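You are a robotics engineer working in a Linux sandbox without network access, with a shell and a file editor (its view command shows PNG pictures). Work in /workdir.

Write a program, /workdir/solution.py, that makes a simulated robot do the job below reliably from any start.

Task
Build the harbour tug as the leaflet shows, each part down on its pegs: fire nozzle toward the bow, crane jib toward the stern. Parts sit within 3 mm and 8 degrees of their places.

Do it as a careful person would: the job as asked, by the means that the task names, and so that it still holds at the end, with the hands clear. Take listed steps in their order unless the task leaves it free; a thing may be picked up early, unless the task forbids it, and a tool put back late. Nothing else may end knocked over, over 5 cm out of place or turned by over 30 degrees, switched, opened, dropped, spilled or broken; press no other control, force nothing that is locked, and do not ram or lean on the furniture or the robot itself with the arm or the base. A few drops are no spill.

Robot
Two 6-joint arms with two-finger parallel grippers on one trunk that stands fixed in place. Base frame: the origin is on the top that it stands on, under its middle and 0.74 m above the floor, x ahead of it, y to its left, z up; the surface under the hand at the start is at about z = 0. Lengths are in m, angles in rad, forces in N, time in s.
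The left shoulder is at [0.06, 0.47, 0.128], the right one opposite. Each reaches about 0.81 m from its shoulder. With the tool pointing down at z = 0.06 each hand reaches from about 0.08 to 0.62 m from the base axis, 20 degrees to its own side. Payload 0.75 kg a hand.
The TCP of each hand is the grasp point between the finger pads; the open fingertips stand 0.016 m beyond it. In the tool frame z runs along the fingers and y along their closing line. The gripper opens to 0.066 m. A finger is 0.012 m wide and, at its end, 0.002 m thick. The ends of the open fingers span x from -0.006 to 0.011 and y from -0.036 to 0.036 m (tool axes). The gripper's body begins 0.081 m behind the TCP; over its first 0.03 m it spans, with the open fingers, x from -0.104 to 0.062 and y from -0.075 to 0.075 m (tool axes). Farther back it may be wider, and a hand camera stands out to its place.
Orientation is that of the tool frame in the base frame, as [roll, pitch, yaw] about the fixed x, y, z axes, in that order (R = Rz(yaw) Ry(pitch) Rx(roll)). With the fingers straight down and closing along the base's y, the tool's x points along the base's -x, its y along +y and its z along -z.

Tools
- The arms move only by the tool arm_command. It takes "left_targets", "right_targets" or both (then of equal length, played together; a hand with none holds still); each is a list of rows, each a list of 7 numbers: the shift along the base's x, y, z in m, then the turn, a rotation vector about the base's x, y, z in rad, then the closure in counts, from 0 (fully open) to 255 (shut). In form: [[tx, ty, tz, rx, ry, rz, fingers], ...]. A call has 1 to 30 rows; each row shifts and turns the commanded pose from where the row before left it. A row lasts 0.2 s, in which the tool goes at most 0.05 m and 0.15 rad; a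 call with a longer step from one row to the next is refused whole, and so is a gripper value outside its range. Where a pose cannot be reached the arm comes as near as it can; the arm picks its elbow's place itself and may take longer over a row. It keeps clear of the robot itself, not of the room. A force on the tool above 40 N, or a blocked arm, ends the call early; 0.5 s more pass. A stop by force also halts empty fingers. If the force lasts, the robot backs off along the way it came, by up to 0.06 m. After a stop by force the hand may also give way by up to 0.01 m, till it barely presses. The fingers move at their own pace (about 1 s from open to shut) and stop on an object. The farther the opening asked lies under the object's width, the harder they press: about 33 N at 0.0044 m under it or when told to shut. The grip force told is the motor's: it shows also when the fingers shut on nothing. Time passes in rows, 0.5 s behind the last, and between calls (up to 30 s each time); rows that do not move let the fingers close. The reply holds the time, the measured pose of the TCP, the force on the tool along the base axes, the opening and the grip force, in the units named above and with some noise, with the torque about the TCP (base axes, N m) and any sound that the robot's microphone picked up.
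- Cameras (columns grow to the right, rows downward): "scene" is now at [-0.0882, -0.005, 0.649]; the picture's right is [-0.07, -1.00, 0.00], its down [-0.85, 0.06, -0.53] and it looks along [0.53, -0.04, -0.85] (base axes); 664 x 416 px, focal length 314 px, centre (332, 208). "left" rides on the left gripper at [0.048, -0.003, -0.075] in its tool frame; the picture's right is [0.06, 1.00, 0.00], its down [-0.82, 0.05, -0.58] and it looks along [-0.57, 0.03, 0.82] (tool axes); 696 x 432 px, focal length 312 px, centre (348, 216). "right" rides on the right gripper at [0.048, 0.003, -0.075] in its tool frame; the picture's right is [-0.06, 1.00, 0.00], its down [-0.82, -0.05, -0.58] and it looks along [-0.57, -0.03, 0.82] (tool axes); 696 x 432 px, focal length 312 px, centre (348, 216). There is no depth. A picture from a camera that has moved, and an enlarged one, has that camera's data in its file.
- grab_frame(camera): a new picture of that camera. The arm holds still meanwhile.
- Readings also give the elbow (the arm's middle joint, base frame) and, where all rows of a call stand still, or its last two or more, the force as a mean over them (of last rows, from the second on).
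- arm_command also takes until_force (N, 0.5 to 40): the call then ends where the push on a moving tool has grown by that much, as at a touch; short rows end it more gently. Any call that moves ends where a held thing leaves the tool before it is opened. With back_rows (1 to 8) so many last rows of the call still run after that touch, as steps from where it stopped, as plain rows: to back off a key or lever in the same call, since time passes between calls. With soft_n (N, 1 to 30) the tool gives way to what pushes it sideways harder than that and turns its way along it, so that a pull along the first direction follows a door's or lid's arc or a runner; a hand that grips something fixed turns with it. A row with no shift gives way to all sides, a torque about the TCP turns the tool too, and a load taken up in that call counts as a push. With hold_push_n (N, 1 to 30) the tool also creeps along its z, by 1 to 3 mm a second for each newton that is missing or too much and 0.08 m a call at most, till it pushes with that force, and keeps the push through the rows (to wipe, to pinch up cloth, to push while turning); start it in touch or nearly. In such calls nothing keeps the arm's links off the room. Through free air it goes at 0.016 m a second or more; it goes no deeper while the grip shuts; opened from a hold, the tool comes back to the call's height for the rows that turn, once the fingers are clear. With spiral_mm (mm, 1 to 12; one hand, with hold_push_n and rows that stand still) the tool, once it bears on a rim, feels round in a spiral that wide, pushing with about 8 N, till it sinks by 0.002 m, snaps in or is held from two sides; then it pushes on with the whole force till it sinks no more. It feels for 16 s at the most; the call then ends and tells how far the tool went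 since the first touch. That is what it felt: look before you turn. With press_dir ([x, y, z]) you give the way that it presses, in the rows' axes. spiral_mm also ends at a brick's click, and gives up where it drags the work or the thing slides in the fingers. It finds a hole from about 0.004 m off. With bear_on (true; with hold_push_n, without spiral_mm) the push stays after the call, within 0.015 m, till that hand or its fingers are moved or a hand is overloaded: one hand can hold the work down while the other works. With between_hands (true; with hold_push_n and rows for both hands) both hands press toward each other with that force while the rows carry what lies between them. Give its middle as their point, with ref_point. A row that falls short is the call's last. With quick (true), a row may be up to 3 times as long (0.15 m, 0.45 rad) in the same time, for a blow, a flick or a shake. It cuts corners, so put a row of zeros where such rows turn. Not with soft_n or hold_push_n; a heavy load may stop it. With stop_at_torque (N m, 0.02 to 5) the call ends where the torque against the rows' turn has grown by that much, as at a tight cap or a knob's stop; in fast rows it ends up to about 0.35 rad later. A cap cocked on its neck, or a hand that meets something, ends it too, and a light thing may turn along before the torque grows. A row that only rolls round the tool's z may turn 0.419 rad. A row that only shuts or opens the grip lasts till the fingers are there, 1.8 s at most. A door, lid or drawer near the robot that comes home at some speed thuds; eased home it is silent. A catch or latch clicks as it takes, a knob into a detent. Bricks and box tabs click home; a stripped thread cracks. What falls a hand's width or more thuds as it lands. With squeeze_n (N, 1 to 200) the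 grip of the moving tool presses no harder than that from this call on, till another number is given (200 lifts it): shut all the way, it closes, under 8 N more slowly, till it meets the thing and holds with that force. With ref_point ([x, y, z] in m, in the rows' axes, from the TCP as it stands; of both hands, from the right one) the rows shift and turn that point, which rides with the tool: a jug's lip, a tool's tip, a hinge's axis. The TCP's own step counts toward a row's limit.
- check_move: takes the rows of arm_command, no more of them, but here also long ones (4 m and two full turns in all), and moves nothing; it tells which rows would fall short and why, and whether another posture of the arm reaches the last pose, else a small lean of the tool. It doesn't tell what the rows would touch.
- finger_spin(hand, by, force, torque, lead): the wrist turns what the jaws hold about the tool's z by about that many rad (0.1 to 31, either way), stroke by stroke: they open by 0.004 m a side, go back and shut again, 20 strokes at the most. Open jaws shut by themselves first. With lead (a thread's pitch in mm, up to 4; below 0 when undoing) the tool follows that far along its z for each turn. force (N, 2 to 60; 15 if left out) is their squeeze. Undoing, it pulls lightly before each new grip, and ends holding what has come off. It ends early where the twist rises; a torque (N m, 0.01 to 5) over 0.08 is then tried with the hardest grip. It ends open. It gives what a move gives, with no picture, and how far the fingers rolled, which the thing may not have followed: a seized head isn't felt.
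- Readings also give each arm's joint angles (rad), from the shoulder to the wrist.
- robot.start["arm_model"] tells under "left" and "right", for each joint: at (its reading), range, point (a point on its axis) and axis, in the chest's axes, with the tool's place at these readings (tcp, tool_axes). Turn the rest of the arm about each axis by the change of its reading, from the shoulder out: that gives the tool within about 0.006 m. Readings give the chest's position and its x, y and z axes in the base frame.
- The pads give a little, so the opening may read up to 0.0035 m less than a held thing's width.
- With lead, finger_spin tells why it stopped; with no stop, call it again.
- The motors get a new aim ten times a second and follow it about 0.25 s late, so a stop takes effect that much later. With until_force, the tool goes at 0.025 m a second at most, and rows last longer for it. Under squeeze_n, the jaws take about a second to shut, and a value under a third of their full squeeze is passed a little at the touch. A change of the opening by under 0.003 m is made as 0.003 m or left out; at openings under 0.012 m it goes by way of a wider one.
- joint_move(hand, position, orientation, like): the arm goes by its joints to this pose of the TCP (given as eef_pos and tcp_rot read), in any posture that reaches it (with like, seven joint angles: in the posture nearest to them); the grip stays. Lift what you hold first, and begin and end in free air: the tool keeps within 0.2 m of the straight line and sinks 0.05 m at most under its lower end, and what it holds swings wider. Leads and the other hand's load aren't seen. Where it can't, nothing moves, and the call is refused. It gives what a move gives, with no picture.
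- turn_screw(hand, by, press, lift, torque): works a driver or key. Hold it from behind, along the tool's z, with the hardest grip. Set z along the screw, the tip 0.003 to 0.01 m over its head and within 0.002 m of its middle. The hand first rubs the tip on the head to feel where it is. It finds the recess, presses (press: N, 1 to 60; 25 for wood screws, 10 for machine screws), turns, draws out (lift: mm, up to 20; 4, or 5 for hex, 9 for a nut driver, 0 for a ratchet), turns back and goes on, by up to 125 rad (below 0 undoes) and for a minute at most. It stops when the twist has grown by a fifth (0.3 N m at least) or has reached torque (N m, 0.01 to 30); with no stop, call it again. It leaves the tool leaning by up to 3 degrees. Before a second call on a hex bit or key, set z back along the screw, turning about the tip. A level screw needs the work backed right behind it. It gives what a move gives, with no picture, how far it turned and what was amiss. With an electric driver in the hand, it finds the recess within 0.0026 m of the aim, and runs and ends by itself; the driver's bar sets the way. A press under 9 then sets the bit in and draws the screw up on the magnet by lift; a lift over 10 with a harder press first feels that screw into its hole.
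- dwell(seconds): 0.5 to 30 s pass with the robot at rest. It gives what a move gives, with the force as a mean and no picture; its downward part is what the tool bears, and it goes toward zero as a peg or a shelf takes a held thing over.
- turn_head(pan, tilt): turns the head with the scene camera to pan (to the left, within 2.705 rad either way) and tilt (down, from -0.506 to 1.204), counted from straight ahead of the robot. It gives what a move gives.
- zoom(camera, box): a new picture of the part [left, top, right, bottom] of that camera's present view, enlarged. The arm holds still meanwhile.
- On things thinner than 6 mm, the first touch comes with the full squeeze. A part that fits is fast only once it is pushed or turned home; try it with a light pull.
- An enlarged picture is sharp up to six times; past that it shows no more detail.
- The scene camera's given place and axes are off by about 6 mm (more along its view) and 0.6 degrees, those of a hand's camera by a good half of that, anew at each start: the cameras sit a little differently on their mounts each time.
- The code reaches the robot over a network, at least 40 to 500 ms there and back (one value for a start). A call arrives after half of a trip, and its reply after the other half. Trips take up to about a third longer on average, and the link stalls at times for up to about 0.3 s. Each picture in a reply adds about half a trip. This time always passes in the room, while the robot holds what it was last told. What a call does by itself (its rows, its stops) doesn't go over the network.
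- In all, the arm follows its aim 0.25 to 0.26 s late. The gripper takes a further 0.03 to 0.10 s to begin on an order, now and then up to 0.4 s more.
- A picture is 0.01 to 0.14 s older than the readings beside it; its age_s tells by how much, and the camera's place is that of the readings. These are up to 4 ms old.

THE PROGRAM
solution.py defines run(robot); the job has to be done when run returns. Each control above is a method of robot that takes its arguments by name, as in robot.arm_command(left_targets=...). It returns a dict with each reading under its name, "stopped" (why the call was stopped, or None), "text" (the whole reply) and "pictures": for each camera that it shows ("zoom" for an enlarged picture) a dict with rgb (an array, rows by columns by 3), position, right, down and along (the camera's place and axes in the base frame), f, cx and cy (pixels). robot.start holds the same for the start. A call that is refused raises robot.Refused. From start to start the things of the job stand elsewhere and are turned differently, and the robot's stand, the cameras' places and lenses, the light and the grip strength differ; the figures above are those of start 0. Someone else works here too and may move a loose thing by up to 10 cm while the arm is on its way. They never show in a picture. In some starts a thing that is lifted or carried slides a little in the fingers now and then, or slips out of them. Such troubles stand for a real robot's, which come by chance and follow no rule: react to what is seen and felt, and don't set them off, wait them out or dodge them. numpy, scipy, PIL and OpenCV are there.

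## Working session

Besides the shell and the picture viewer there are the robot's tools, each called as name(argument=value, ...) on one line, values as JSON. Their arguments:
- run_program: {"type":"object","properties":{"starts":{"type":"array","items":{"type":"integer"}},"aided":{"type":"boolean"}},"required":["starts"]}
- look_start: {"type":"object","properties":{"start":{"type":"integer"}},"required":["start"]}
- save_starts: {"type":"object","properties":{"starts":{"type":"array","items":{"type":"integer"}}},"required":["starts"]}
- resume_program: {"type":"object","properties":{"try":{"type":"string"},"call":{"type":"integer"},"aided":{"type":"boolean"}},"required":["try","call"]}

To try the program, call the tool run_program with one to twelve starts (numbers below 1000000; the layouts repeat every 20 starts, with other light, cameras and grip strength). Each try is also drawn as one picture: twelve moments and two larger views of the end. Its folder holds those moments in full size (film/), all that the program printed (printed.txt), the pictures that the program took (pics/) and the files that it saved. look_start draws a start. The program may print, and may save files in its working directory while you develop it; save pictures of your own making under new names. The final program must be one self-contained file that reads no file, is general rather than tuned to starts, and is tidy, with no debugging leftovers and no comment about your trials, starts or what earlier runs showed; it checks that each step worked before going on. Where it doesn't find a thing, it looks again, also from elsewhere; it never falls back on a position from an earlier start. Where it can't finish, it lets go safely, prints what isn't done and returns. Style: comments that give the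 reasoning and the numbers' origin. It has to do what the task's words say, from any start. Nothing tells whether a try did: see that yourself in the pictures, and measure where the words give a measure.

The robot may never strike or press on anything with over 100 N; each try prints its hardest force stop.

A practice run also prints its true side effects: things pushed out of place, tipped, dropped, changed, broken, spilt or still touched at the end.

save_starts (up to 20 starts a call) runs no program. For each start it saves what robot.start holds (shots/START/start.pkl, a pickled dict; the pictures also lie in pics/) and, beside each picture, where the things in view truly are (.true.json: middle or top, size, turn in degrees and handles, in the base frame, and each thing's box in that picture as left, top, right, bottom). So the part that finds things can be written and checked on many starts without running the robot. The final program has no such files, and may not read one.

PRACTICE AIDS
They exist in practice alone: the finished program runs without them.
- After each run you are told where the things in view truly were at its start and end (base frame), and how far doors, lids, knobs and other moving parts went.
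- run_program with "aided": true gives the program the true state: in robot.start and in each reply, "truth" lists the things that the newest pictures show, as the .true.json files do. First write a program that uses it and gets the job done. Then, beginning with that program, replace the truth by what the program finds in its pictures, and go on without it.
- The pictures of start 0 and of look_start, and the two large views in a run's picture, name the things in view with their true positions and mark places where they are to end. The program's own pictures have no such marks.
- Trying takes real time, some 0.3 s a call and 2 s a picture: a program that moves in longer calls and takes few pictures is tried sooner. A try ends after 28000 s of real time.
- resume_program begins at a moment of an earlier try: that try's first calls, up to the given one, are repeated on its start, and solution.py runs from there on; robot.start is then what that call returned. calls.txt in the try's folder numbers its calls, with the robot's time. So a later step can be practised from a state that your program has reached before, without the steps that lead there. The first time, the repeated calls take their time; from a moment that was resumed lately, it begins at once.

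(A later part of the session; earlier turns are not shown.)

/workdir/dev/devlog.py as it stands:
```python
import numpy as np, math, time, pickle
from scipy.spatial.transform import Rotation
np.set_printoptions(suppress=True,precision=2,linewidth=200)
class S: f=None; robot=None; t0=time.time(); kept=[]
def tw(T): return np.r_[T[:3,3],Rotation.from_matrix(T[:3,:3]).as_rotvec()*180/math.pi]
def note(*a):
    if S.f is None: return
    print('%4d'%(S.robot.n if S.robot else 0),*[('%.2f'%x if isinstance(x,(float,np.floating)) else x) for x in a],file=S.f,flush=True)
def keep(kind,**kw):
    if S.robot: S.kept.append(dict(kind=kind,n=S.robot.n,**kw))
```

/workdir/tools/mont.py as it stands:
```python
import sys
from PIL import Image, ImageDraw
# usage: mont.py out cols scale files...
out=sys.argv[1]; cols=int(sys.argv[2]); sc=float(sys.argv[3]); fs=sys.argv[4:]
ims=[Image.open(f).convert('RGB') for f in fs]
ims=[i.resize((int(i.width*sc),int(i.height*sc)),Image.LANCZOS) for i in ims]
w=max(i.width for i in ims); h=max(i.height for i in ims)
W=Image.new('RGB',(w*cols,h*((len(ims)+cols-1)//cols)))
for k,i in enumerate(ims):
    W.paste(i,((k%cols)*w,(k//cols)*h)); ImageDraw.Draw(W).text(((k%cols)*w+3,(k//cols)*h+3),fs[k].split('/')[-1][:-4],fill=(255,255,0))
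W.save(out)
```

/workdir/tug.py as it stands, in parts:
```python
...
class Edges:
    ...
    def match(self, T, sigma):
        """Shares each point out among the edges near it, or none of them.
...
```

```bash
cd /workdir; cat > dev/notes.sh <<'E'
#!/bin/bash
# notes of a run without routes and stop dumps: notes.sh run from to
grep -E '^ *[0-9]+ ' runs/$1/notes.txt | grep -v "   route\|    other" | awk -v a=${2:-0} -v b=${3:-99999} '$1>=a && $1<=b' | sed -E 's/np.float(64|32)//g; s/array//g; s/  +/ /g' | cut -c1-${4:-200}
E
chmod +x dev/notes.sh; grep -n "PICK\|MISHAP" runs/023_start77/notes.txt | tail -32 | cut -c1-220; echo; dev/notes.sh 023_start79 480
```

```text
256: 475 PICK life raft right cost 0.14 direct True width 14 lean 0.00 at [ 500.05 -342.97    0.44   -0.28    0.22   70.48] q [ 0.31  0.71  1.36 -0.03  1.06 -0.92]
274: 510 PICK life raft left cost 1.16 direct True width 14 lean 30.00 at [ 88.6  344.29   0.02  -0.11  -0.05 149.05] q [-0.99  0.14  2.37 -0.19  1.16 -0.28]
303: 550 PICK deckhouse left cost 1.36 direct True width 52 lean 15.00 at [386.22 231.83  -0.59   0.12  -0.01 -71.94] q [-0.55  0.44  1.82 -0.21  0.73 -2.23]
323: 578 PICK crane jib left cost 12.85 direct False width 19.61 lean 30.00 at [ 383.17  -27.09   -0.28    0.02   -0.08 -102.39] q [-0.82  1.01  0.9  -0.51  1.15 -1.68]
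335: 603 PICK crane jib left cost 0.41 direct True width 15 lean 15.00 at [  90.11   28.48    0.     -0.     -0.   -119.72] q [-1.43  0.54  1.67 -0.19  0.77 -2.31]
356: 634 PICK wheelhouse right cost 0.40 direct True width 40 lean 0.00 at [ 304.32 -486.7     1.07    0.17   -0.     88.94] q [-0.04  0.1   2.23 -0.02  0.8  -1.59]
386: 643 MISHAP the right arm was stopped: stopped in row 3 (right hand): the held thing left the tool; the commanded pose is now the measured one
391: 656 PICK wheelhouse right cost 0.42 direct True width 42 lean 0.00 at [ 285.72 -486.41   -0.21    0.1    -0.09   97.04] q [-0.05  0.06  2.29 -0.02  0.78 -0.18]
411: 684 PICK fire nozzle right cost 0.14 direct True width 14 lean 0.00 at [ 138.27 -186.15   -1.6    -0.06   -0.11   83.26] q [ 1.32  0.27  2.06 -0.03  0.8  -0.13]
432: 714 PICK smoke stack right cost 0.19 direct True width 15 lean 0.00 at [ 378.39 -261.74    0.17   -0.13    0.05  108.01] q [ 0.61  0.48  1.72 -0.03  0.93 -1.28]
453: 746 PICK smoke stack right cost 0.45 direct True width 20 lean 15.00 at [119.33 -57.02  -0.11  -0.1   -0.05   4.02] q [1.42 0.44 1.81 0.07 0.63 2.84]
473: 775 PICK roof right cost 0.46 direct True width 46 lean 0.00 at [ 429.96 -127.03   -0.4    -0.15    0.16  129.62] q [ 0.77  0.85  1.11 -0.03  1.17 -1.49]
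502: 785 MISHAP the right arm was stopped: stopped in row 24 (right hand): the held thing left the tool; the commanded pose is now the measured one
507: 794 PICK roof right cost 17.55 direct False width 56.98 lean 48.00 at [485.22  -1.34  25.11  30.29  85.72 -29.29] q [ 0.58  1.23  0.5   0.86  1.32 -2.3 ]
511: 799 MISHAP the fingers haven't got the roof by its sides
513: 804 PICK roof right cost 18.81 direct False width 56.98 lean 48.00 at [487.13  -0.53  26.1  105.23 -36.65 105.13] q [ 0.58  1.26  0.45  0.86  1.35 -2.26]
517: 809 MISHAP the fingers haven't got the roof by its sides
519: 814 PICK roof right cost 18.86 direct False width 56.98 lean 48.00 at [488.15   5.93  26.02 100.28 -42.95  99.97] q [ 0.6   1.14  0.67  0.89  1.16 -2.26]
523: 819 MISHAP the fingers haven't got the roof by its sides
525: 824 PICK roof right cost 19.54 direct False width 56.98 lean 48.00 at [492.2   13.24  26.1   96.52 -48.22  96.03] q [ 0.61  1.09  0.78  0.92  1.03 -2.24]
529: 829 MISHAP the fingers haven't got the roof by its sides
531: 834 PICK roof right cost 15.13 direct False width 51.83 lean 48.00 at [494.36  20.8   26.18  91.5  -53.27  90.78] q [ 0.64  1.21  0.5   0.75  1.2  -1.77]
543: 860 PICK roof right cost 0.50 direct True width 50 lean 0.00 at [  89.35 -238.55    0.      0.      0.    150.14] q [ 1.47  0.08  2.29 -0.03  0.76 -2.72]
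611: 930 MISHAP the roof doesn't go onto its pegs
617: 945 PICK roof right cost 0.71 direct True width 46 lean 15.00 at [  90.73 -234.88    0.      0.      0.      0.07] q [1.23 0.16 2.23 0.29 0.86 1.  ]
685:1014 MISHAP the roof doesn't go onto its pegs
691:1030 PICK roof right cost 0.75 direct True width 50 lean 15.00 at [  90.62 -238.29    0.      0.      0.     59.96] q [ 1.66  0.19  2.19 -0.3   0.92 -0.77]
758:1097 MISHAP the roof doesn't go onto its pegs
764:1112 PICK roof right cost 1.46 direct True width 46 lean 0.00 at [  90.91 -236.41    0.      0.      0.      0.1 ] q [ 1.44  0.09  2.28 -0.03  0.76  1.44]
766:1114 MISHAP the roof is no longer there
775:1141 PICK roof right cost 26.33 direct False width 46.00 lean 120.00 at [  88.87 -234.39   17.78  162.88    4.17   25.49] q [ 1.04  0.48  1.99  0.47  1.33 -2.3 ]
777:1143 MISHAP the roof is no longer there

 481 tug right q 0.72 reach 2.75 maha 11.41 [ 0.19 0.29 0.32 0.34 -0.08 -0.02]
 481 CHECK lifeboat q 0.69 [ 0.03 0.02 0.03 -0.1 0.09 0.5 ]
 486 PICK life raft right cost 0.23 direct True width 14 lean 0.00 at [ 241.68 -500.33 -0.11 -0.02 -0.01 -2.09] q [-0.19 -0.07 2.45 0.04 0.8 -0.14]
 488 part life raft q 0.76 [3.35 2.52 0.01 0.3 0.09 0.04] z -0.10
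 490 pick miss [ 0.43 -1.63 -0.78]
 491 grip gap 13.30 of 14 [-0.7 -1.79 0.96 -0.28 -0.17 -0.08]
 493 load q 0.72 [-0.19 -0.05 -0.03 0.1 0.21 -0.09]
 500 load q 0.76 [-0.09 -0. 0.02 0.06 -0.03 0.02]
 500 tug right q 0.72 reach 2.65 maha 3.38 [-0.6 0.49 0.2 -0.12 0.06 -0.02]
 500 aim moved [ 0.63 0.54 -0.09 0.05 0.08 -0.03] q [0.57 0.29 1.77 0.04 1.12 2.14]
 501 stage 20 [-0.9 -0.52 -0.31 -0.15 -0.04 0.41]
 502 stage 12 [ 0.1 -0.61 0.89 -0.15 -0.28 -0.12]
 503 pushed 2 [-0.32 0.52 0.13 0.1 0.03 0.34]
 504 load q 0.76 [-0.11 -0.03 -0.22 0.2 -0.35 -0.07]
 504 seen [-0.18 0.47 0.34 -0.1 -0.32 0.4 ]
 510 tug right q 0.75 reach 2.59 maha 1.59 [-0.34 -0.28 -0.14 -0.08 -0.03 -0. ]
 510 CHECK life raft q 0.77 [-0.34 0.38 0.3 0.29 -0. 0.11]
 513 PICK life raft right cost 0.26 direct True width 26 lean 0.00 at [ 425.92 -132.57 0.84 -0.11 -0.18 141.46] q [ 0.72 0.82 1.15 0.05 1.19 -0.17]
 515 part life raft q 0.77 [ 0.14 -0.88 0.22 -0.06 -0.03 0.23] z 1.06
 517 pick miss [-0.61 1.4 -0.73]
 518 grip gap 25.50 of 26 [-0.8 0.78 1.01 -0.02 0.26 -0.17]
 520 load q 0.79 [-0.12 -0.07 0.5 0.01 -0.21 -0.04]
 527 load q 0.78 [ 0.07 0.02 -0.02 -0.08 0.1 0.02]
 527 tug right q 0.66 reach 2.76 maha 0.77 [ 0.27 -0.04 -0.03 -0.08 -0.02 0.02]
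 527 aim moved [-0.09 -0.25 -0.02 0.1 -0.03 -0.04] q [0.75 0.08 2.02 0.05 1.08 0.75]
 528 stage 20 [ 0.03 0.58 0.24 -0.05 0.12 0.05]
 529 stage 12 [0.43 0.04 0.24 0.04 0.15 0.06]
 530 pushed 2 [-0.28 -0.14 0.21 -0.17 -0.01 -0.35]
 531 load q 0.80 [-0.04 -0.02 0.02 -0. -0.14 -0.02]
 531 seen [-0.27 -0.09 0.19 -0.03 -0.01 -0.33]
 537 tug right q 0.69 reach 2.67 maha 1.98 [ 0.13 0.05 -0.22 -0.12 -0.07 0.07]
 537 CHECK life raft q 0.79 [-0.39 -0.41 0.16 0.15 -0.07 -0.32]
 537 MISHAP no hand can take the deckhouse
 539 MISHAP no hand can take the deckhouse
 545 real 1996.74 cpu 259.51 MB 235.78
```

View /workdir/runs/023_start77/film.png

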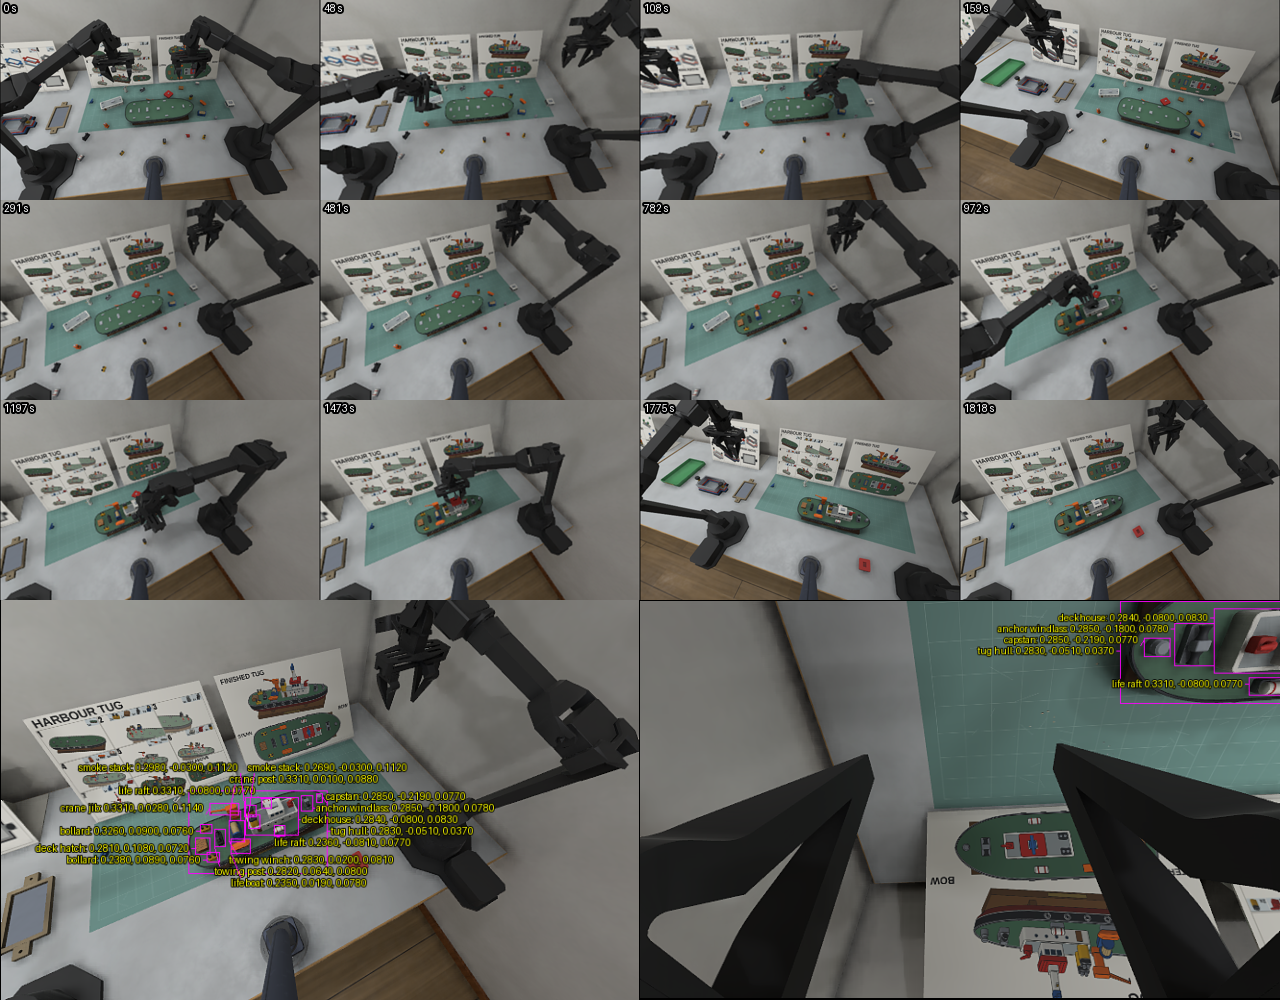

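View /workdir/runs/023_start79/film.png

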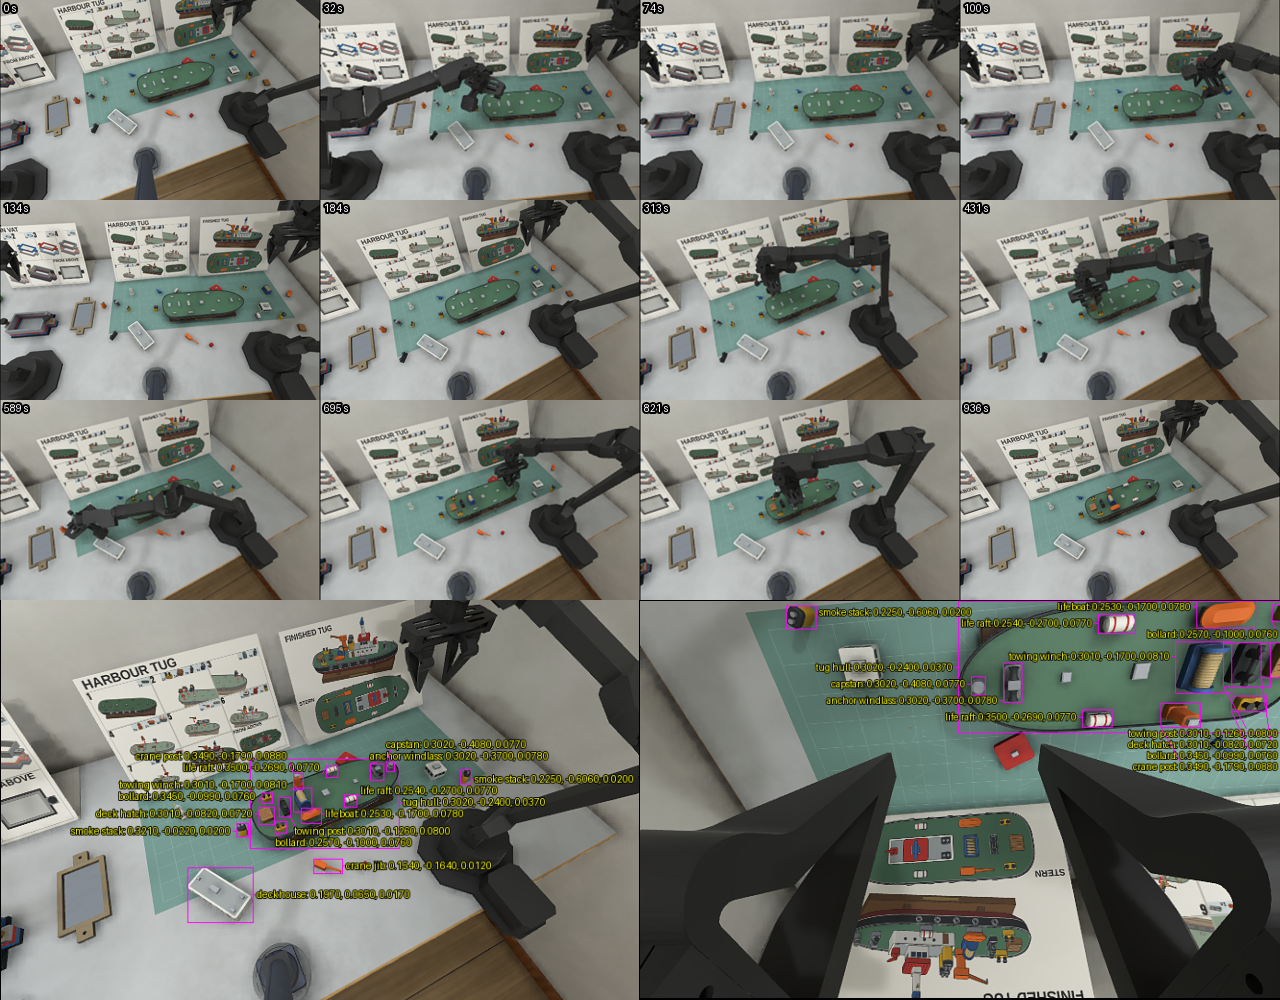

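```bash
cd /workdir; dev/notes.sh 023_start77 772 960; 
```

```text
 775 PICK roof right cost 0.46 direct True width 46 lean 0.00 at [ 429.96 -127.03 -0.4 -0.15 0.16 129.62] q [ 0.77 0.85 1.11 -0.03 1.17 -1.49]
 777 part roof q 0.80 [ 0.96 0.63 1.23 -0.08 -0.31 0.96] z 0.82
 779 pick miss [0.65 0.12 0.16]
 780 grip gap 45.10 of 46 [ 0.29 -0.07 0.63 0.09 0.06 -0.28]
 782 load q 0.78 [ 0.08 -0.06 0.09 -0.18 0.05 0.05]
 785 STOP clock: 1258.3
 785 MISHAP the right arm was stopped: stopped in row 24 (right hand): the held thing left the tool; the commanded pose is now the measured one
 786 LOST near [325.2 -99.6 169.18]
 790 survey right []
 790 survey right [('roof', ([485., -1.]), 90, (0.74))]
 794 PICK roof right cost 17.55 direct False width 56.98 lean 48.00 at [485.22 -1.34 25.11 30.29 85.72 -29.29] q [ 0.58 1.23 0.5 0.86 1.32 -2.3 ]
 796 part roof q 0.56 [ 0.96 -1.84 1.02 -0.23 -0.47 -0.75] z 26.10
 798 pick miss [ 0.6 0.31 -1.28]
 799 grip gap 0.00 of 56.98 [ 0.88 -0.8 1.03 0.23 -0.03 0.16]
 799 MISHAP the fingers haven't got the roof by its sides
 804 PICK roof right cost 18.81 direct False width 56.98 lean 48.00 at [487.13 -0.53 26.1 105.23 -36.65 105.13] q [ 0.58 1.26 0.45 0.86 1.35 -2.26]
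 806 part roof q 0.56 [-0.09 -5.7 -3.21 -7.85 -0.16 0.13] z 26.02
 808 pick miss [0.75 0.4 1.73]
 809 grip gap 0.00 of 56.98 [ 1.53 -1.08 0.82 0.15 0.01 0.11]
 809 MISHAP the fingers haven't got the roof by its sides
 814 PICK roof right cost 18.86 direct False width 56.98 lean 48.00 at [488.15 5.93 26.02 100.28 -42.95 99.97] q [ 0.6 1.14 0.67 0.89 1.16 -2.26]
 816 part roof q 0.51 [ 0.05 -7.98 -2.48 -6.09 -0.39 0.68] z 26.10
 818 pick miss [0.55 0.25 1.31]
 819 grip gap 0.00 of 56.98 [-0.5 -1.02 0.43 0.33 -0.23 0.3 ]
 819 MISHAP the fingers haven't got the roof by its sides
 824 PICK roof right cost 19.54 direct False width 56.98 lean 48.00 at [492.2 13.24 26.1 96.52 -48.22 96.03] q [ 0.61 1.09 0.78 0.92 1.03 -2.24]
 826 part roof q 0.54 [-0.06 -6.34 -4.66 -7.48 -0.05 -0.05] z 26.18
 828 pick miss [ 0.61 -0.47 0.34]
 829 grip gap 0.00 of 56.98 [ 0.82 -2.35 -0.16 0.39 0.16 -0.01]
 829 MISHAP the fingers haven't got the roof by its sides
 834 PICK roof right cost 15.13 direct False width 51.83 lean 48.00 at [494.36 20.8 26.18 91.5 -53.27 90.78] q [ 0.64 1.21 0.5 0.75 1.2 -1.77]
 836 part roof q 0.56 [-0.31 -4.87 -3.51 -2.19 0.71 -0.61] z 25.98
 838 pick miss [-2. 0.5 0.01]
 839 grip gap 45.10 of 51.83 [-2.23 -0.1 0.36 -0.09 0.01 0.15]
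 841 load q 0.58 [-2.75 -0.23 -0.02 -3.79 -0.77 1.91]
 843 load q 0.59 [-2.81 -0.41 0.08 -4.45 -0.65 1.64]
 845 load q 0.59 [-2.8 -0.38 0.08 -4.34 -0.67 1.7 ]
 849 SET DOWN roof [ 90. -240. 4.91 14.38 -2.77 149.63]
 850 load q 0.58 [-0.11 -0.16 0.05 -0.54 0.14 -0.19]
 852 down at [ 89.35 -238.55 2.62 14.06 -2.49 149.59]
 860 PICK roof right cost 0.50 direct True width 50 lean 0.00 at [ 89.35 -238.55 0. 0. 0. 150.14] q [ 1.47 0.08 2.29 -0.03 0.76 -2.72]
 862 part roof q 0.52 [-2.77 -1.29 6.41 0.53 0.07 2.21] z 6.41
 864 pick miss [ 0.35 0.34 -1.06]
 865 grip gap 49.00 of 50 [ 0.16 0.19 1.35 -0.16 0.04 -0.11]
 867 load q 0.59 [-0.71 -0.05 -0.33 0.05 0.36 -0.04]
 869 load q 0.57 [-0.71 -0.06 -0.34 -0. 0.37 -0.07]
 871 load q 0.58 [-0.71 -0.06 -0.33 0.02 0.36 -0.05]
 879 load q 0.59 [ 0.06 -0.02 -0.02 -0.04 0.06 -0. ]
 879 tug right q 0.67 reach 2.81 maha 5.07 [-0.27 -0.38 -0.2 -0.21 -0.07 -0.08]
 879 support q 0.74 171.73 [ 0.02 -0.03 -0.01 -0.07 0.08 -0.08]
 879 aim moved [0.08 0.28 0.19 0.02 0.2 0.17] q [ 1.05 0.5 1.28 -0.03 1.34 1.05]
 880 stage 20 [-1.14 -0.55 0.35 0.17 0.14 -0.16]
 881 stage 12 [-0.5 -0.85 2.51 -0.16 0.34 0.28]
 882 pushed 2 [-2.58 0.89 14.25 1.01 1.51 0. ]
 883 stage 20 [-0.85 -0.22 -0.81 -0.06 -0.2 0.02]
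 884 stage 12 [-0.56 -0.29 2.38 0.06 -0.08 0.11]
 885 pushed 2 [-2.08 0.34 14.26 0.89 1.52 0.12]
 888 load q 0.59 [ 0.01 0. -0.03 -0.04 0.01 -0.01]
 888 tug right q 0.66 reach 2.69 maha 8.56 [ 0.09 -0.9 0.06 -0.27 -0.09 0.03]
 888 support q 0.72 171.73 [ 0. 0.03 -0.03 -0. 0.03 -0.02]
 888 aim moved [ 0.19 0.15 -0.21 0.11 -0.03 -0.09] q [ 1.05 0.51 1.28 -0.03 1.34 1.05]
 889 stage 20 [ 0.58 0.06 0.28 -0.17 0.04 -0.07]
 890 stage 12 [ 0.23 0.21 2.17 -0.05 0.28 -0.1 ]
 891 pushed 2 [-2.43 1.72 14.05 0.96 1.8 -0.2 ]
 892 stage 20 [-0.11 0.21 -2.32 -0.12 0.04 -0.2 ]
 893 stage 12 [-0.95 0.65 2.02 0.35 0.03 0.13]
 894 pushed 2 [-1.97 1.24 14.12 1.07 1.63 0.03]
 897 load q 0.59 [-0.01 0. -0. 0.06 -0.03 0.02]
 897 tug right q 0.66 reach 2.67 maha 6.43 [-0.06 -0.53 -0.15 -0.26 0.02 0.06]
 897 support q 0.70 168.52 [ 0.01 0.05 -0.07 0.03 0.05 0.02]
 897 aim moved [-0.34 0.14 0.32 -0.17 -0. -0.11] q [ 1.05 0.51 1.28 -0.03 1.35 1.05]
 898 stage 20 [-0.92 -0.06 0.2 -0.03 0.17 -0.06]
 899 stage 12 [-0.04 -0.1 2.67 0.2 -0.02 0.02]
 900 pushed 2 [-2.62 1.25 14.17 0.98 1.75 -0.08]
 901 stage 20 [ 0.34 -0.18 -3.19 -0.09 -0.01 -0.08]
 902 stage 12 [-0.91 0.35 2.41 -0.02 0.16 -0.14]
 903 pushed 2 [-1.97 1.12 14.28 0.92 1.59 0.2 ]
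 906 load q 0.59 [ 0.01 -0.01 -0.03 -0.01 0.01 -0.02]
 906 tug right q 0.66 reach 2.67 maha 3.65 [ 0.21 -0.44 -0.01 -0.19 -0.02 -0.06]
 906 support q 0.71 169.17 [ 0.02 0.06 -0.06 0.05 0.06 0.01]
 906 aim moved [-0.14 -0.21 -0.14 0.04 -0.1 0.08] q [ 1.05 0.51 1.28 -0.03 1.34 1.05]
 907 stage 20 [-0.4 0.37 0.95 -0.17 0.03 0.2 ]
 908 stage 12 [-0.9 -0.27 2.39 0.3 0.13 0.04]
 909 pushed 2 [-1.7 0.53 14.2 0.96 1.61 -0.12]
 910 stage 20 [ 0.55 -1.16 -1.75 -0.23 -0.21 -0.11]
 911 stage 12 [-0.72 -0.16 2.53 0.01 0.13 -0.01]
 912 pushed 2 [-2.55 1.14 14.1 0.96 1.78 0. ]
 915 load q 0.58 [-0. 0.01 -0.02 0.02 -0.01 0.01]
 915 tug right q 0.66 reach 2.67 maha 5.54 [-0.05 -0.8 -0.12 -0.22 -0.07 0.07]
 915 support q 0.72 170.45 [ 0.02 0.04 -0.03 0.01 0.02 0.01]
 915 aim moved [ 0.16 0.26 0.06 0.07 0.09 -0.09] q [ 1.05 0.5 1.28 -0.03 1.34 1.05]
 916 stage 20 [-0.06 -0.03 0.49 -0. -0.01 0.04]
 917 stage 12 [-0.6 0.33 2.19 0.12 0.23 0.07]
 918 pushed 2 [-1.78 0.91 14.06 1.07 1.75 0.02]
 919 stage 20 [ 0.24 -0.15 -2.39 -0.12 -0.07 -0.31]
 920 stage 12 [-0.48 0.33 2.39 0.12 0.16 0.13]
 921 pushed 2 [-1.65 1.2 14.06 1.07 1.64 0.08]
 924 load q 0.58 [-0. 0. 0.01 -0.02 -0.03 -0. ]
 924 tug right q 0.66 reach 2.67 maha 3.13 [ 0.01 -0.54 0.04 -0.15 -0.07 -0.01]
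 924 support q 0.70 170.45 [ 0.02 0.04 -0.04 -0. -0. 0.01]
 924 aim moved [-0.07 0.15 -0.16 0.04 -0.03 0.03] q [ 1.05 0.51 1.28 -0.03 1.34 1.05]
 925 stage 20 [ 0.32 0.03 -0.23 -0.14 -0.14 0.08]
 926 stage 12 [-0.71 0.19 2.26 -0.02 0.03 -0.06]
 927 pushed 2 [-2.4 1.18 14.14 0.93 1.62 -0.06]
 928 stage 20 [-1.41 0.6 -2.54 -0.02 0.03 -0.05]
 929 stage 12 [-0.07 -0.09 2.44 0.1 0.27 0.05]
 930 pushed 2 [-1.21 0.36 13.92 0.93 1.62 -0.18]
 930 MISHAP the roof doesn't go onto its pegs
 935 SET DOWN roof [ 90. -240. 0. 0. 0. 0.]
 936 load q 0.56 [-0.06 -0.01 0.03 -0.03 -0.14 -0. ]
 938 down at [ 90.73 -234.88 5.26 1.71 0.06 0.07]
 945 PICK roof right cost 0.71 direct True width 46 lean 15.00 at [ 90.73 -234.88 0. 0. 0. 0.07] q [1.23 0.16 2.23 0.29 0.86 1. ]
 947 part roof q 0.63 [-0.47 -3.82 6.95 0.03 -0.08 0.26] z 6.95
 949 pick miss [ 0.55 -0.71 -0.47]
 950 grip gap 45.10 of 46 [ 0.5 -0.55 1. -0.12 0.09 -0.12]
 952 load q 0.61 [ 0.47 -0.08 0.19 -0.26 0.15 -0.07]
 954 load q 0.61 [ 0.47 -0.07 0.15 -0.19 0.24 -0.06]
 956 load q 0.62 [ 0.47 -0.07 0.17 -0.26 0.19 -0.08]
```

```bash
cd /workdir; grep -n "deckhouse" runs/023_start79/notes.txt | sed -E 's/np.float(64|32)//g; s/array//g; s/  +/ /g' | cut -c1-700; grep "PICK\|MISHAP\|SET DOWN\|no way" runs/023_start79/notes.txt | cut -c1-200
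```

```text
32: 96 survey scene [('fire nozzle', ([ 129., -244.]), 0, (0.64)), ('life raft', ([ 248., -500.]), 0, (0.73)), ('crane jib', ([ 173., -154.]), 0, (0.64)), ('bollard', ([ 422., -503.]), 0, (0.75)), ('towing post', ([203., 174.]), 0, (0.68)), ('deckhouse', ([191., 53.]), 0, (0.64)), ('roof', ([ 428., -352.]), 0, (0.66)), ('smoke stack', ([325., -21.]), 0, (0.79)), ('bollard', ([339., 114.]), 0, (0.73)), ('life raft', ([ 429., -134.]), 0, (0.69)), ('radar', ([435., -45.]), 0, (0.73)), ('anchor windlass', ([376., 175.]), 0, (0.7)), ('crane post', ([364., 238.]), 0, (0.7)), ('mast', ([432., 101.]), 0, (0.64))]
33: 112 survey scene [('towing post', ([197., 174.]), 0, (0.68)), ('deckhouse', ([185., 53.]), 0, (0.65)), ('fire nozzle', ([ 123., -245.]), 0, (0.64)), ('crane jib', ([ 167., -154.]), 0, (0.7)), ('crane post', ([359., 238.]), 0, (0.71)), ('bollard', ([333., 115.]), 0, (0.74)), ('anchor windlass', ([371., 175.]), 0, (0.7)), ('smoke stack', ([319., -21.]), 0, (0.79)), ('mast', ([426., 101.]), 0, (0.66)), ('radar', ([429., -45.]), 0, (0.75)), ('life raft', ([ 242., -500.]), 0, (0.69)), ('deck hatch', ([ 170., -673.]), 0, (0.72)), ('life raft', ([ 424., -134.]), 0, (0.72)), ('smoke stack', ([ 230., -608.]), 0, (0.78)), ('wheelhouse', ([ 284., -551.]), 0, (0.74)), ('roof', ([ 423., -353.]), 0, (
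41: 128 survey left [('roof', ([ 431., -355.]), 0, (0.75)), ('fire nozzle', ([ 130., -248.]), 0, (0.71)), ('crane jib', ([ 174., -156.]), 0, (0.74)), ('capstan', ([ 400., -180.]), 0, (0.69)), ('life raft', ([ 432., -136.]), 0, (0.7)), ('radar', ([437., -47.]), 0, (0.73)), ('smoke stack', ([327., -23.]), 0, (0.77)), ('bollard', ([341., 113.]), 0, (0.75)), ('mast', ([435., 100.]), 0, (0.67)), ('deckhouse', ([568., 20.]), 2, (0.56)), ('anchor windlass', ([379., 174.]), 0, (0.6)), ('crane post', ([366., 236.]), 0, (0.74))]
291: 537 MISHAP no hand can take the deckhouse
292: 539 MISHAP no hand can take the deckhouse
 135 PICK bollard right cost 0.13 direct True width 13 lean 0.00 at [ 416.43 -503.68   -0.04   -0.02   -0.02   60.14] q [-0.11  0.42  1.83  0.04  0.92 -1.15]
 167 PICK bollard left cost 0.97 direct True width 13 lean 15.00 at [340.82 113.22  -0.07   0.02   0.03 162.29] q [-0.97  0.55  1.66  0.17  0.74  2.29]
 200 PICK deck hatch right cost 0.26 direct True width 26 lean 0.00 at [ 169.71 -673.43    0.12    0.02   -0.     77.23] q [-1.1   0.08  2.29  0.04  0.8  -0.86]
 231 PICK towing post left cost 1.68 direct True width 38 lean 30.00 at [209.19 172.4    3.48  -0.04  -0.14  55.78] q [-0.76  0.31  2.12 -0.84  0.77 -1.19]
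 263 PICK towing winch right cost 0.28 direct True width 28 lean 0.00 at [ 390.66 -617.39    0.17   -0.11   -0.09   95.08] q [-0.45  0.42  1.83  0.05  0.92  2.61]
 291 PICK capstan right cost 0.40 direct True width 15 lean 15.00 at [ 399.69 -180.24    0.07    0.02   -0.01   75.92] q [0.58 0.77 1.27 0.25 1.31 0.76]
 320 PICK anchor windlass right cost 3.65 direct True width 18 lean 42.00 at [379.   172.13   1.28  -0.37   0.07 131.4 ] q [ 1.17  1.27  0.49 -0.42  0.81 -2.45]
 327 MISHAP the right hand doesn't get down to the anchor windlass
 338 PICK anchor windlass left cost 4.36 direct False width 18 lean 0.00 at [371.26 174.09   0.03  -0.39  -0.2  131.34] q [-0.75  0.6   1.55 -0.06  0.99  1.63]
 351 SET DOWN anchor windlass [120. -30.   0.   0.  -0.  30.]
 368 PICK anchor windlass right cost 0.18 direct True width 18 lean 0.00 at [119.68 -30.54   0.     0.     0.    29.85] q [ 1.41  0.66  1.45  0.05  1.07 -0.67]
 399 PICK crane post left cost 4.26 direct False width 13 lean 0.00 at [366.36 235.32   1.5    0.14  -0.23 160.43] q [-0.64  0.45  1.74 -0.07  0.96  2.81]
 413 SET DOWN crane post [120. -30.   0.   0.   0.   0.]
 428 PICK crane post right cost 0.13 direct True width 13 lean 0.00 at [119.73 -29.61   0.     0.     0.    -0.02] q [1.4  0.63 1.44 0.04 1.1  1.41]
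 456 PICK lifeboat right cost 2.03 direct True width 19 lean 15.00 at [ 359.7  -715.75   -1.66    0.21    0.06  139.13] q [-0.71  0.38  1.93  0.03  0.61  0.03]
 486 PICK life raft right cost 0.23 direct True width 14 lean 0.00 at [ 241.68 -500.33   -0.11   -0.02   -0.01   -2.09] q [-0.19 -0.07  2.45  0.04  0.8  -0.14]
 513 PICK life raft right cost 0.26 direct True width 26 lean 0.00 at [ 425.92 -132.57    0.84   -0.11   -0.18  141.46] q [ 0.72  0.82  1.15  0.05  1.19 -0.17]
 537 MISHAP no hand can take the deckhouse
 539 MISHAP no hand can take the deckhouse
```

```bash
cd /workdir; cat > dev/qstats.py <<'E'
import glob,re,collections,numpy as np,sys
P=collections.defaultdict(list); L=collections.defaultdict(list); C=collections.defaultdict(list)
for f in sorted(glob.glob('runs/02[1-9]_*/notes.txt')+glob.glob('runs/03*/notes.txt')):
    run=f.split('/')[1]; name=None; lean=0
    for l in open(f):
        m=re.match(r' *(\d+) PICK (.*) (left|right) cost ([\d.]+) .* lean ([\d.]+)',l)
        if m: name=m[2]; lean=float(m[5]); first=True
        m=re.match(r' *(\d+)    part (.*) q ([\d.]+) .* z (.*)',l)
        if m: P[m[2]].append((float(m[3]),run,int(m[1]),float(m[4]),lean))
        m=re.match(r' *(\d+)    load q ([\d.]+)',l)
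        if m and first: L[name].append((float(m[2]),run,int(m[1]),lean)); first=False
        m=re.match(r' *(\d+) CHECK (.*) q ([\d.]+)',l)
        if m: C[m[2]].append((float(m[3]),run,int(m[1])))
for n,v in P.items():
    q=np.array([x[0] for x in v]); print('%-16s n %3d med %.2f p10 %.2f |'%(n,len(q),np.median(q),np.percentile(q,10)),' '.join('%.2f(%s:%d z%.0f l%.0f)'%(a,b[:3]+'_'+b[9:],c,d,e) for a,b,c,d,e in sorted(v) if a<0.68))
print()
for n,v in L.items():
    q=np.array([x[0] for x in v]); print('%-16s n %3d med %.2f p10 %.2f |'%(n,len(q),np.median(q),np.percentile(q,10)),' '.join('%.2f'%a[0] for a in sorted(v) if a[0]<0.66))
print()
for n,v in C.items():
    q=np.array([x[0] for x in v]); print('%-16s n %3d med %.2f min %.2f'%(n,len(q),np.median(q),q.min()))
E
./py dev/qstats.py
```

```text
bollard          n  76 med 0.79 p10 0.76 | 0.07(022_41:137 z-0 l30) 0.08(021_59:172 z-0 l0) 0.09(021_72:311 z0 l0) 0.18(023_94:148 z1 l30)
deck hatch       n  59 med 0.81 p10 0.57 | 0.22(023_91:318 z9 l108) 0.25(023_91:353 z14 l54) 0.44(023_91:342 z2 l126) 0.53(023_91:290 z6 l120) 0.55(023_91:201 z17 l114) 0.55(023_91:304 z11 l174) 0.58(023_91:215 z17 l108) 0.59(023_91:189 z13 l120) 0.62(023_91:377 z6 l120)
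towing post      n  38 med 0.73 p10 0.67 | 0.10(021_69:319 z-1 l15) 0.66(022_42:245 z-0 l0) 0.66(023_84:251 z2 l15) 0.67(021_75:225 z-0 l0) 0.67(023_82:246 z-0 l0)
towing winch     n  35 med 0.68 p10 0.65 | 0.02(022_47:268 z1 l15) 0.62(023_87:250 z2 l15) 0.65(021_57:306 z1 l15) 0.65(023_94:286 z-1 l15) 0.66(022_43:249 z1 l15) 0.66(023_77:319 z1 l15) 0.66(023_82:280 z1 l15) 0.66(023_84:279 z2 l0) 0.66(023_90:235 z-1 l0) 0.67(021_75:256 z-1 l15) 0.67(022_42:276 z1 l15) 0.67(022_45:223 z1 l15)
capstan          n  43 med 0.67 p10 0.57 | 0.11(022_53:327 z-0 l15) 0.56(023_93:275 z-0 l15) 0.57(022_56:478 z8 l60) 0.57(022_56:491 z8 l60) 0.57(023_87:278 z1 l0) 0.59(022_56:465 z9 l60) 0.59(022_56:506 z7 l66) 0.60(023_84:315 z-0 l15) 0.63(022_48:343 z1 l0) 0.64(021_69:451 z0 l0) 0.64(023_90:265 z-0 l0) 0.65(021_60:351 z1 l0) 0.65(022_45:259 z0 l0) 0.65(022_56:350 z-1 l0) 0.65(023_76:263 z-1 l0) 0.66(022_43:288 z1 l15) 0.66(022_47:356 z0 l0) 0.67(021_57:392 z0 l0) 0.67(021_58:270 z1 l0) 0.67(021_71:392 z0 l0) 0.67(022_41:454 z0 l0) 0.67(023_77:358 z0 l0) 0.67(023_94:324 z0 l0)
anchor windlass  n  38 med 0.75 p10 0.73 | 
crane post       n  40 med 0.75 p10 0.72 | 0.67(022_50:372 z13 l72)
lifeboat         n  47 med 0.75 p10 0.66 | 0.13(022_42:467 z4 l30) 0.62(023_84:596 z0 l34) 0.64(023_84:930 z1 l20) 0.65(021_69:545 z1 l30) 0.65(023_90:359 z-1 l30) 0.66(023_94:416 z-0 l30) 0.67(022_50:434 z-1 l30) 0.67(023_82:430 z-0 l30) 0.67(023_93:372 z-1 l30)
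life raft        n  82 med 0.76 p10 0.73 | 
deckhouse        n  39 med 0.77 p10 0.73 | 0.09(023_76:443 z8 l0) 0.57(021_59:587 z-1 l0)
crane jib        n  42 med 0.80 p10 0.77 | 
wheelhouse       n  35 med 0.75 p10 0.70 | 0.56(021_69:786 z-2 l0) 0.61(023_82:652 z1 l0)
fire nozzle      n  42 med 0.77 p10 0.74 | 0.23(022_50:756 z2 l15)
smoke stack      n  79 med 0.75 p10 0.70 | 0.66(021_60:820 z1 l0) 0.66(021_69:842 z-0 l0)
roof             n  48 med 0.78 p10 0.55 | 0.36(023_77:1114 z4 l0) 0.44(023_77:1143 z9 l120) 0.51(023_77:816 z26 l48) 0.52(023_77:862 z6 l0) 0.54(023_77:826 z26 l48) 0.56(023_77:796 z26 l48) 0.56(023_77:806 z26 l48) 0.56(023_77:836 z26 l48) 0.63(023_77:947 z7 l15) 0.63(023_77:1032 z7 l15)
mast             n  41 med 0.71 p10 0.66 | 0.60(023_94:833 z0 l0) 0.62(023_84:1360 z-1 l15) 0.62(023_90:779 z-0 l0) 0.63(023_84:1320 z-0 l0) 0.66(021_69:975 z1 l0) 0.66(022_50:949 z0 l0) 0.66(023_78:757 z0 l0) 0.67(023_88:793 z1 l0)
radar            n  46 med 0.75 p10 0.71 | 0.67(023_93:791 z-1 l0)

bollard          n  71 med 0.76 p10 0.72 | 
deck hatch       n  50 med 0.76 p10 0.70 | 0.47 0.49 0.56
towing post      n  37 med 0.76 p10 0.70 | 
towing winch     n  34 med 0.69 p10 0.66 | 0.64 0.65 0.65
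capstan          n  38 med 0.69 p10 0.65 | 0.63 0.64 0.65 0.65 0.65
anchor windlass  n  37 med 0.74 p10 0.69 | 
crane post       n  40 med 0.73 p10 0.69 | 
lifeboat         n  42 med 0.74 p10 0.62 | 0.22 0.28 0.35 0.54 0.62
life raft        n  81 med 0.75 p10 0.72 | 
deckhouse        n  38 med 0.74 p10 0.71 | 0.60
crane jib        n  42 med 0.74 p10 0.70 | 
wheelhouse       n  35 med 0.73 p10 0.69 | 0.62
fire nozzle      n  40 med 0.74 p10 0.70 | 0.32 0.44
smoke stack      n  78 med 0.75 p10 0.71 | 0.30 0.42
roof             n  42 med 0.76 p10 0.59 | 0.30 0.57 0.58 0.58 0.59 0.61
mast             n  41 med 0.72 p10 0.68 | 0.65
radar            n  45 med 0.73 p10 0.68 | 

bollard          n  67 med 0.79 min 0.75
deck hatch       n  33 med 0.81 min 0.75
towing post      n  33 med 0.71 min 0.58
towing winch     n  33 med 0.69 min 0.65
capstan          n  33 med 0.72 min 0.67
anchor windlass  n  33 med 0.75 min 0.68
crane post       n  33 med 0.75 min 0.68
lifeboat         n  33 med 0.80 min 0.69
life raft        n  66 med 0.76 min 0.70
deckhouse        n  32 med 0.77 min 0.71
crane jib        n  32 med 0.75 min 0.64
wheelhouse       n  32 med 0.69 min 0.56
fire nozzle      n  31 med 0.75 min 0.71
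smoke stack      n  62 med 0.73 min 0.66
roof             n  30 med 0.76 min 0.53
mast             n  28 med 0.71 min 0.64
radar            n  28 med 0.72 min 0.62
```

```bash
cd /workdir; cat dev/pics.py; cat dev/replay.py | head -60; cat dev/base.py | head -60; ./py dev/pics.py /tmp/a.png 3 0.8 023_start77:795,796,861,862,946,947 
```

```text
"""pics.py out cols scale run:n run:n ... : montage of the pictures of these calls"""
from fitmodel import *
import subprocess,functools
get=functools.lru_cache(None)(load_log)
fs=[]
for a in sys.argv[4:]:
    r,n=a.split(':'); L=get(r if '_' in r else '%s_start%s'%(sorted(glob.glob(f'/workdir/runs/*_start{r}'))[-1].split('/')[-1][:3],r))
    for k in n.split(','):
        lo,_,hi=k.partition('-'); fs+=[e['file'] for e in L[int(lo):int(hi or lo)+1] if 'file' in e]
subprocess.run([sys.executable,'/workdir/tools/mont.py']+sys.argv[1:4]+fs)
"""a robot that gives back what a run's log holds"""
import sys; sys.path[:0]=['/workdir','/workdir/dev']
from fitmodel import *
import devlog
class End(Exception): pass
class Replay:
    class Refused(Exception): pass
    def __init__(s,run,upto=10**9,notes=True):
        s.L=load_log(run); s.n=0; s.upto=upto; d=glob.glob(f'/workdir/runs/{run}*')[0]; s.dir=d
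        s.start=dict(s.L[0]['res']); s.start['pictures']={c:s.pic(f'{d}/pics/000_{c}.png',p) for c,p in s.start['pictures'].items()}
        devlog.S.robot=s; devlog.S.f=sys.stdout if notes else None
    def pic(s,f,p): return dict(p,rgb=np.array(Image.open(f).convert('RGB')))
    def __getattr__(s,name):
        def g(**kw):
            if s.n+1>=len(s.L) or s.n>=s.upto: raise End(s.n)
            s.n+=1; e=s.L[s.n]
            if e['name']!=name: raise End(f'call {s.n}: {name} instead of {e["name"]}')
            if e['res'] is None: raise s.Refused(e['err'])
            r=dict(e['res']); r['pictures']={c:s.pic(e['file'],p) for c,p in r['pictures'].items()}; return r
        return g
def replay(run,upto,notes=False):
    r=Replay(run,upto,notes); b=Builder(r)
    try: b.build()
    except End as e: print('ended',e)
    return b
import numpy as np, pickle, json, time
from scipy.spatial.transform import Rotation as Rot
def Rz(a): return Rot.from_euler('z',a).as_matrix()
DOWN=np.diag([-1.,1,-1])
def proj(p,P):
    d=np.atleast_2d(P)-p['position']; z=d@p['along']
    return np.stack([p['cx']+p['f']*(d@p['right'])/z, p['cy']+p['f']*(d@p['down'])/z],-1)
def ground(p,u,v,z=0):
    d=p['along']+p['right']*(u-p['cx'])/p['f']+p['down']*(v-p['cy'])/p['f']
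    return p['position']+d*(z-p['position'][2])/d[2]
class Rec:
    """records every call"""
    def __init__(s,robot):
        s.r=robot; s.log=[]; s.n=0; s.start=robot.start; s.Refused=robot.Refused; s.tag=None
        s.log.append(dict(n=0,name='start',kw={},res=s.strip(robot.start)))
    def strip(s,r):
        o={k:v for k,v in r.items() if k!='pictures'}
        o['pictures']={c:{k:v for k,v in p.items() if k!='rgb'} for c,p in r.get('pictures',{}).items()}
        return o
    def __getattr__(s,name):
        f=getattr(s.r,name)
        def g(**kw):
            s.n+=1; t0=time.time()
            try: r=f(**kw)
            except s.Refused as e:
                s.log.append(dict(n=s.n,name=name,kw=kw,res=None,err=str(e),tag=s.tag)); raise
            s.log.append(dict(n=s.n,name=name,kw=kw,res=s.strip(r),tag=s.tag,t0=t0,t1=time.time())); return r
        return g
    def save(s): pickle.dump(s.log,open('log.pkl','wb'))
def zoom_at(robot,cam,p,P,k):
    h,w=p['rgb'].shape[:2]; u,v=proj(p,P)[0]; a,b=w/k/2,h/k/2
    u=np.clip(u,a,w-a); v=np.clip(v,b,h-b)
    return robot.zoom(camera=cam,box=[float(u-a),float(v-b),float(u+a),float(v+b)])
def jm(robot,hand,P,R,like=None):
    kw={} if like is None else dict(like=like)
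    return robot.joint_move(hand=hand,position=[float(x) for x in P],orientation=[float(x) for x in Rot.from_matrix(R).as_euler('xyz')],**kw)
```

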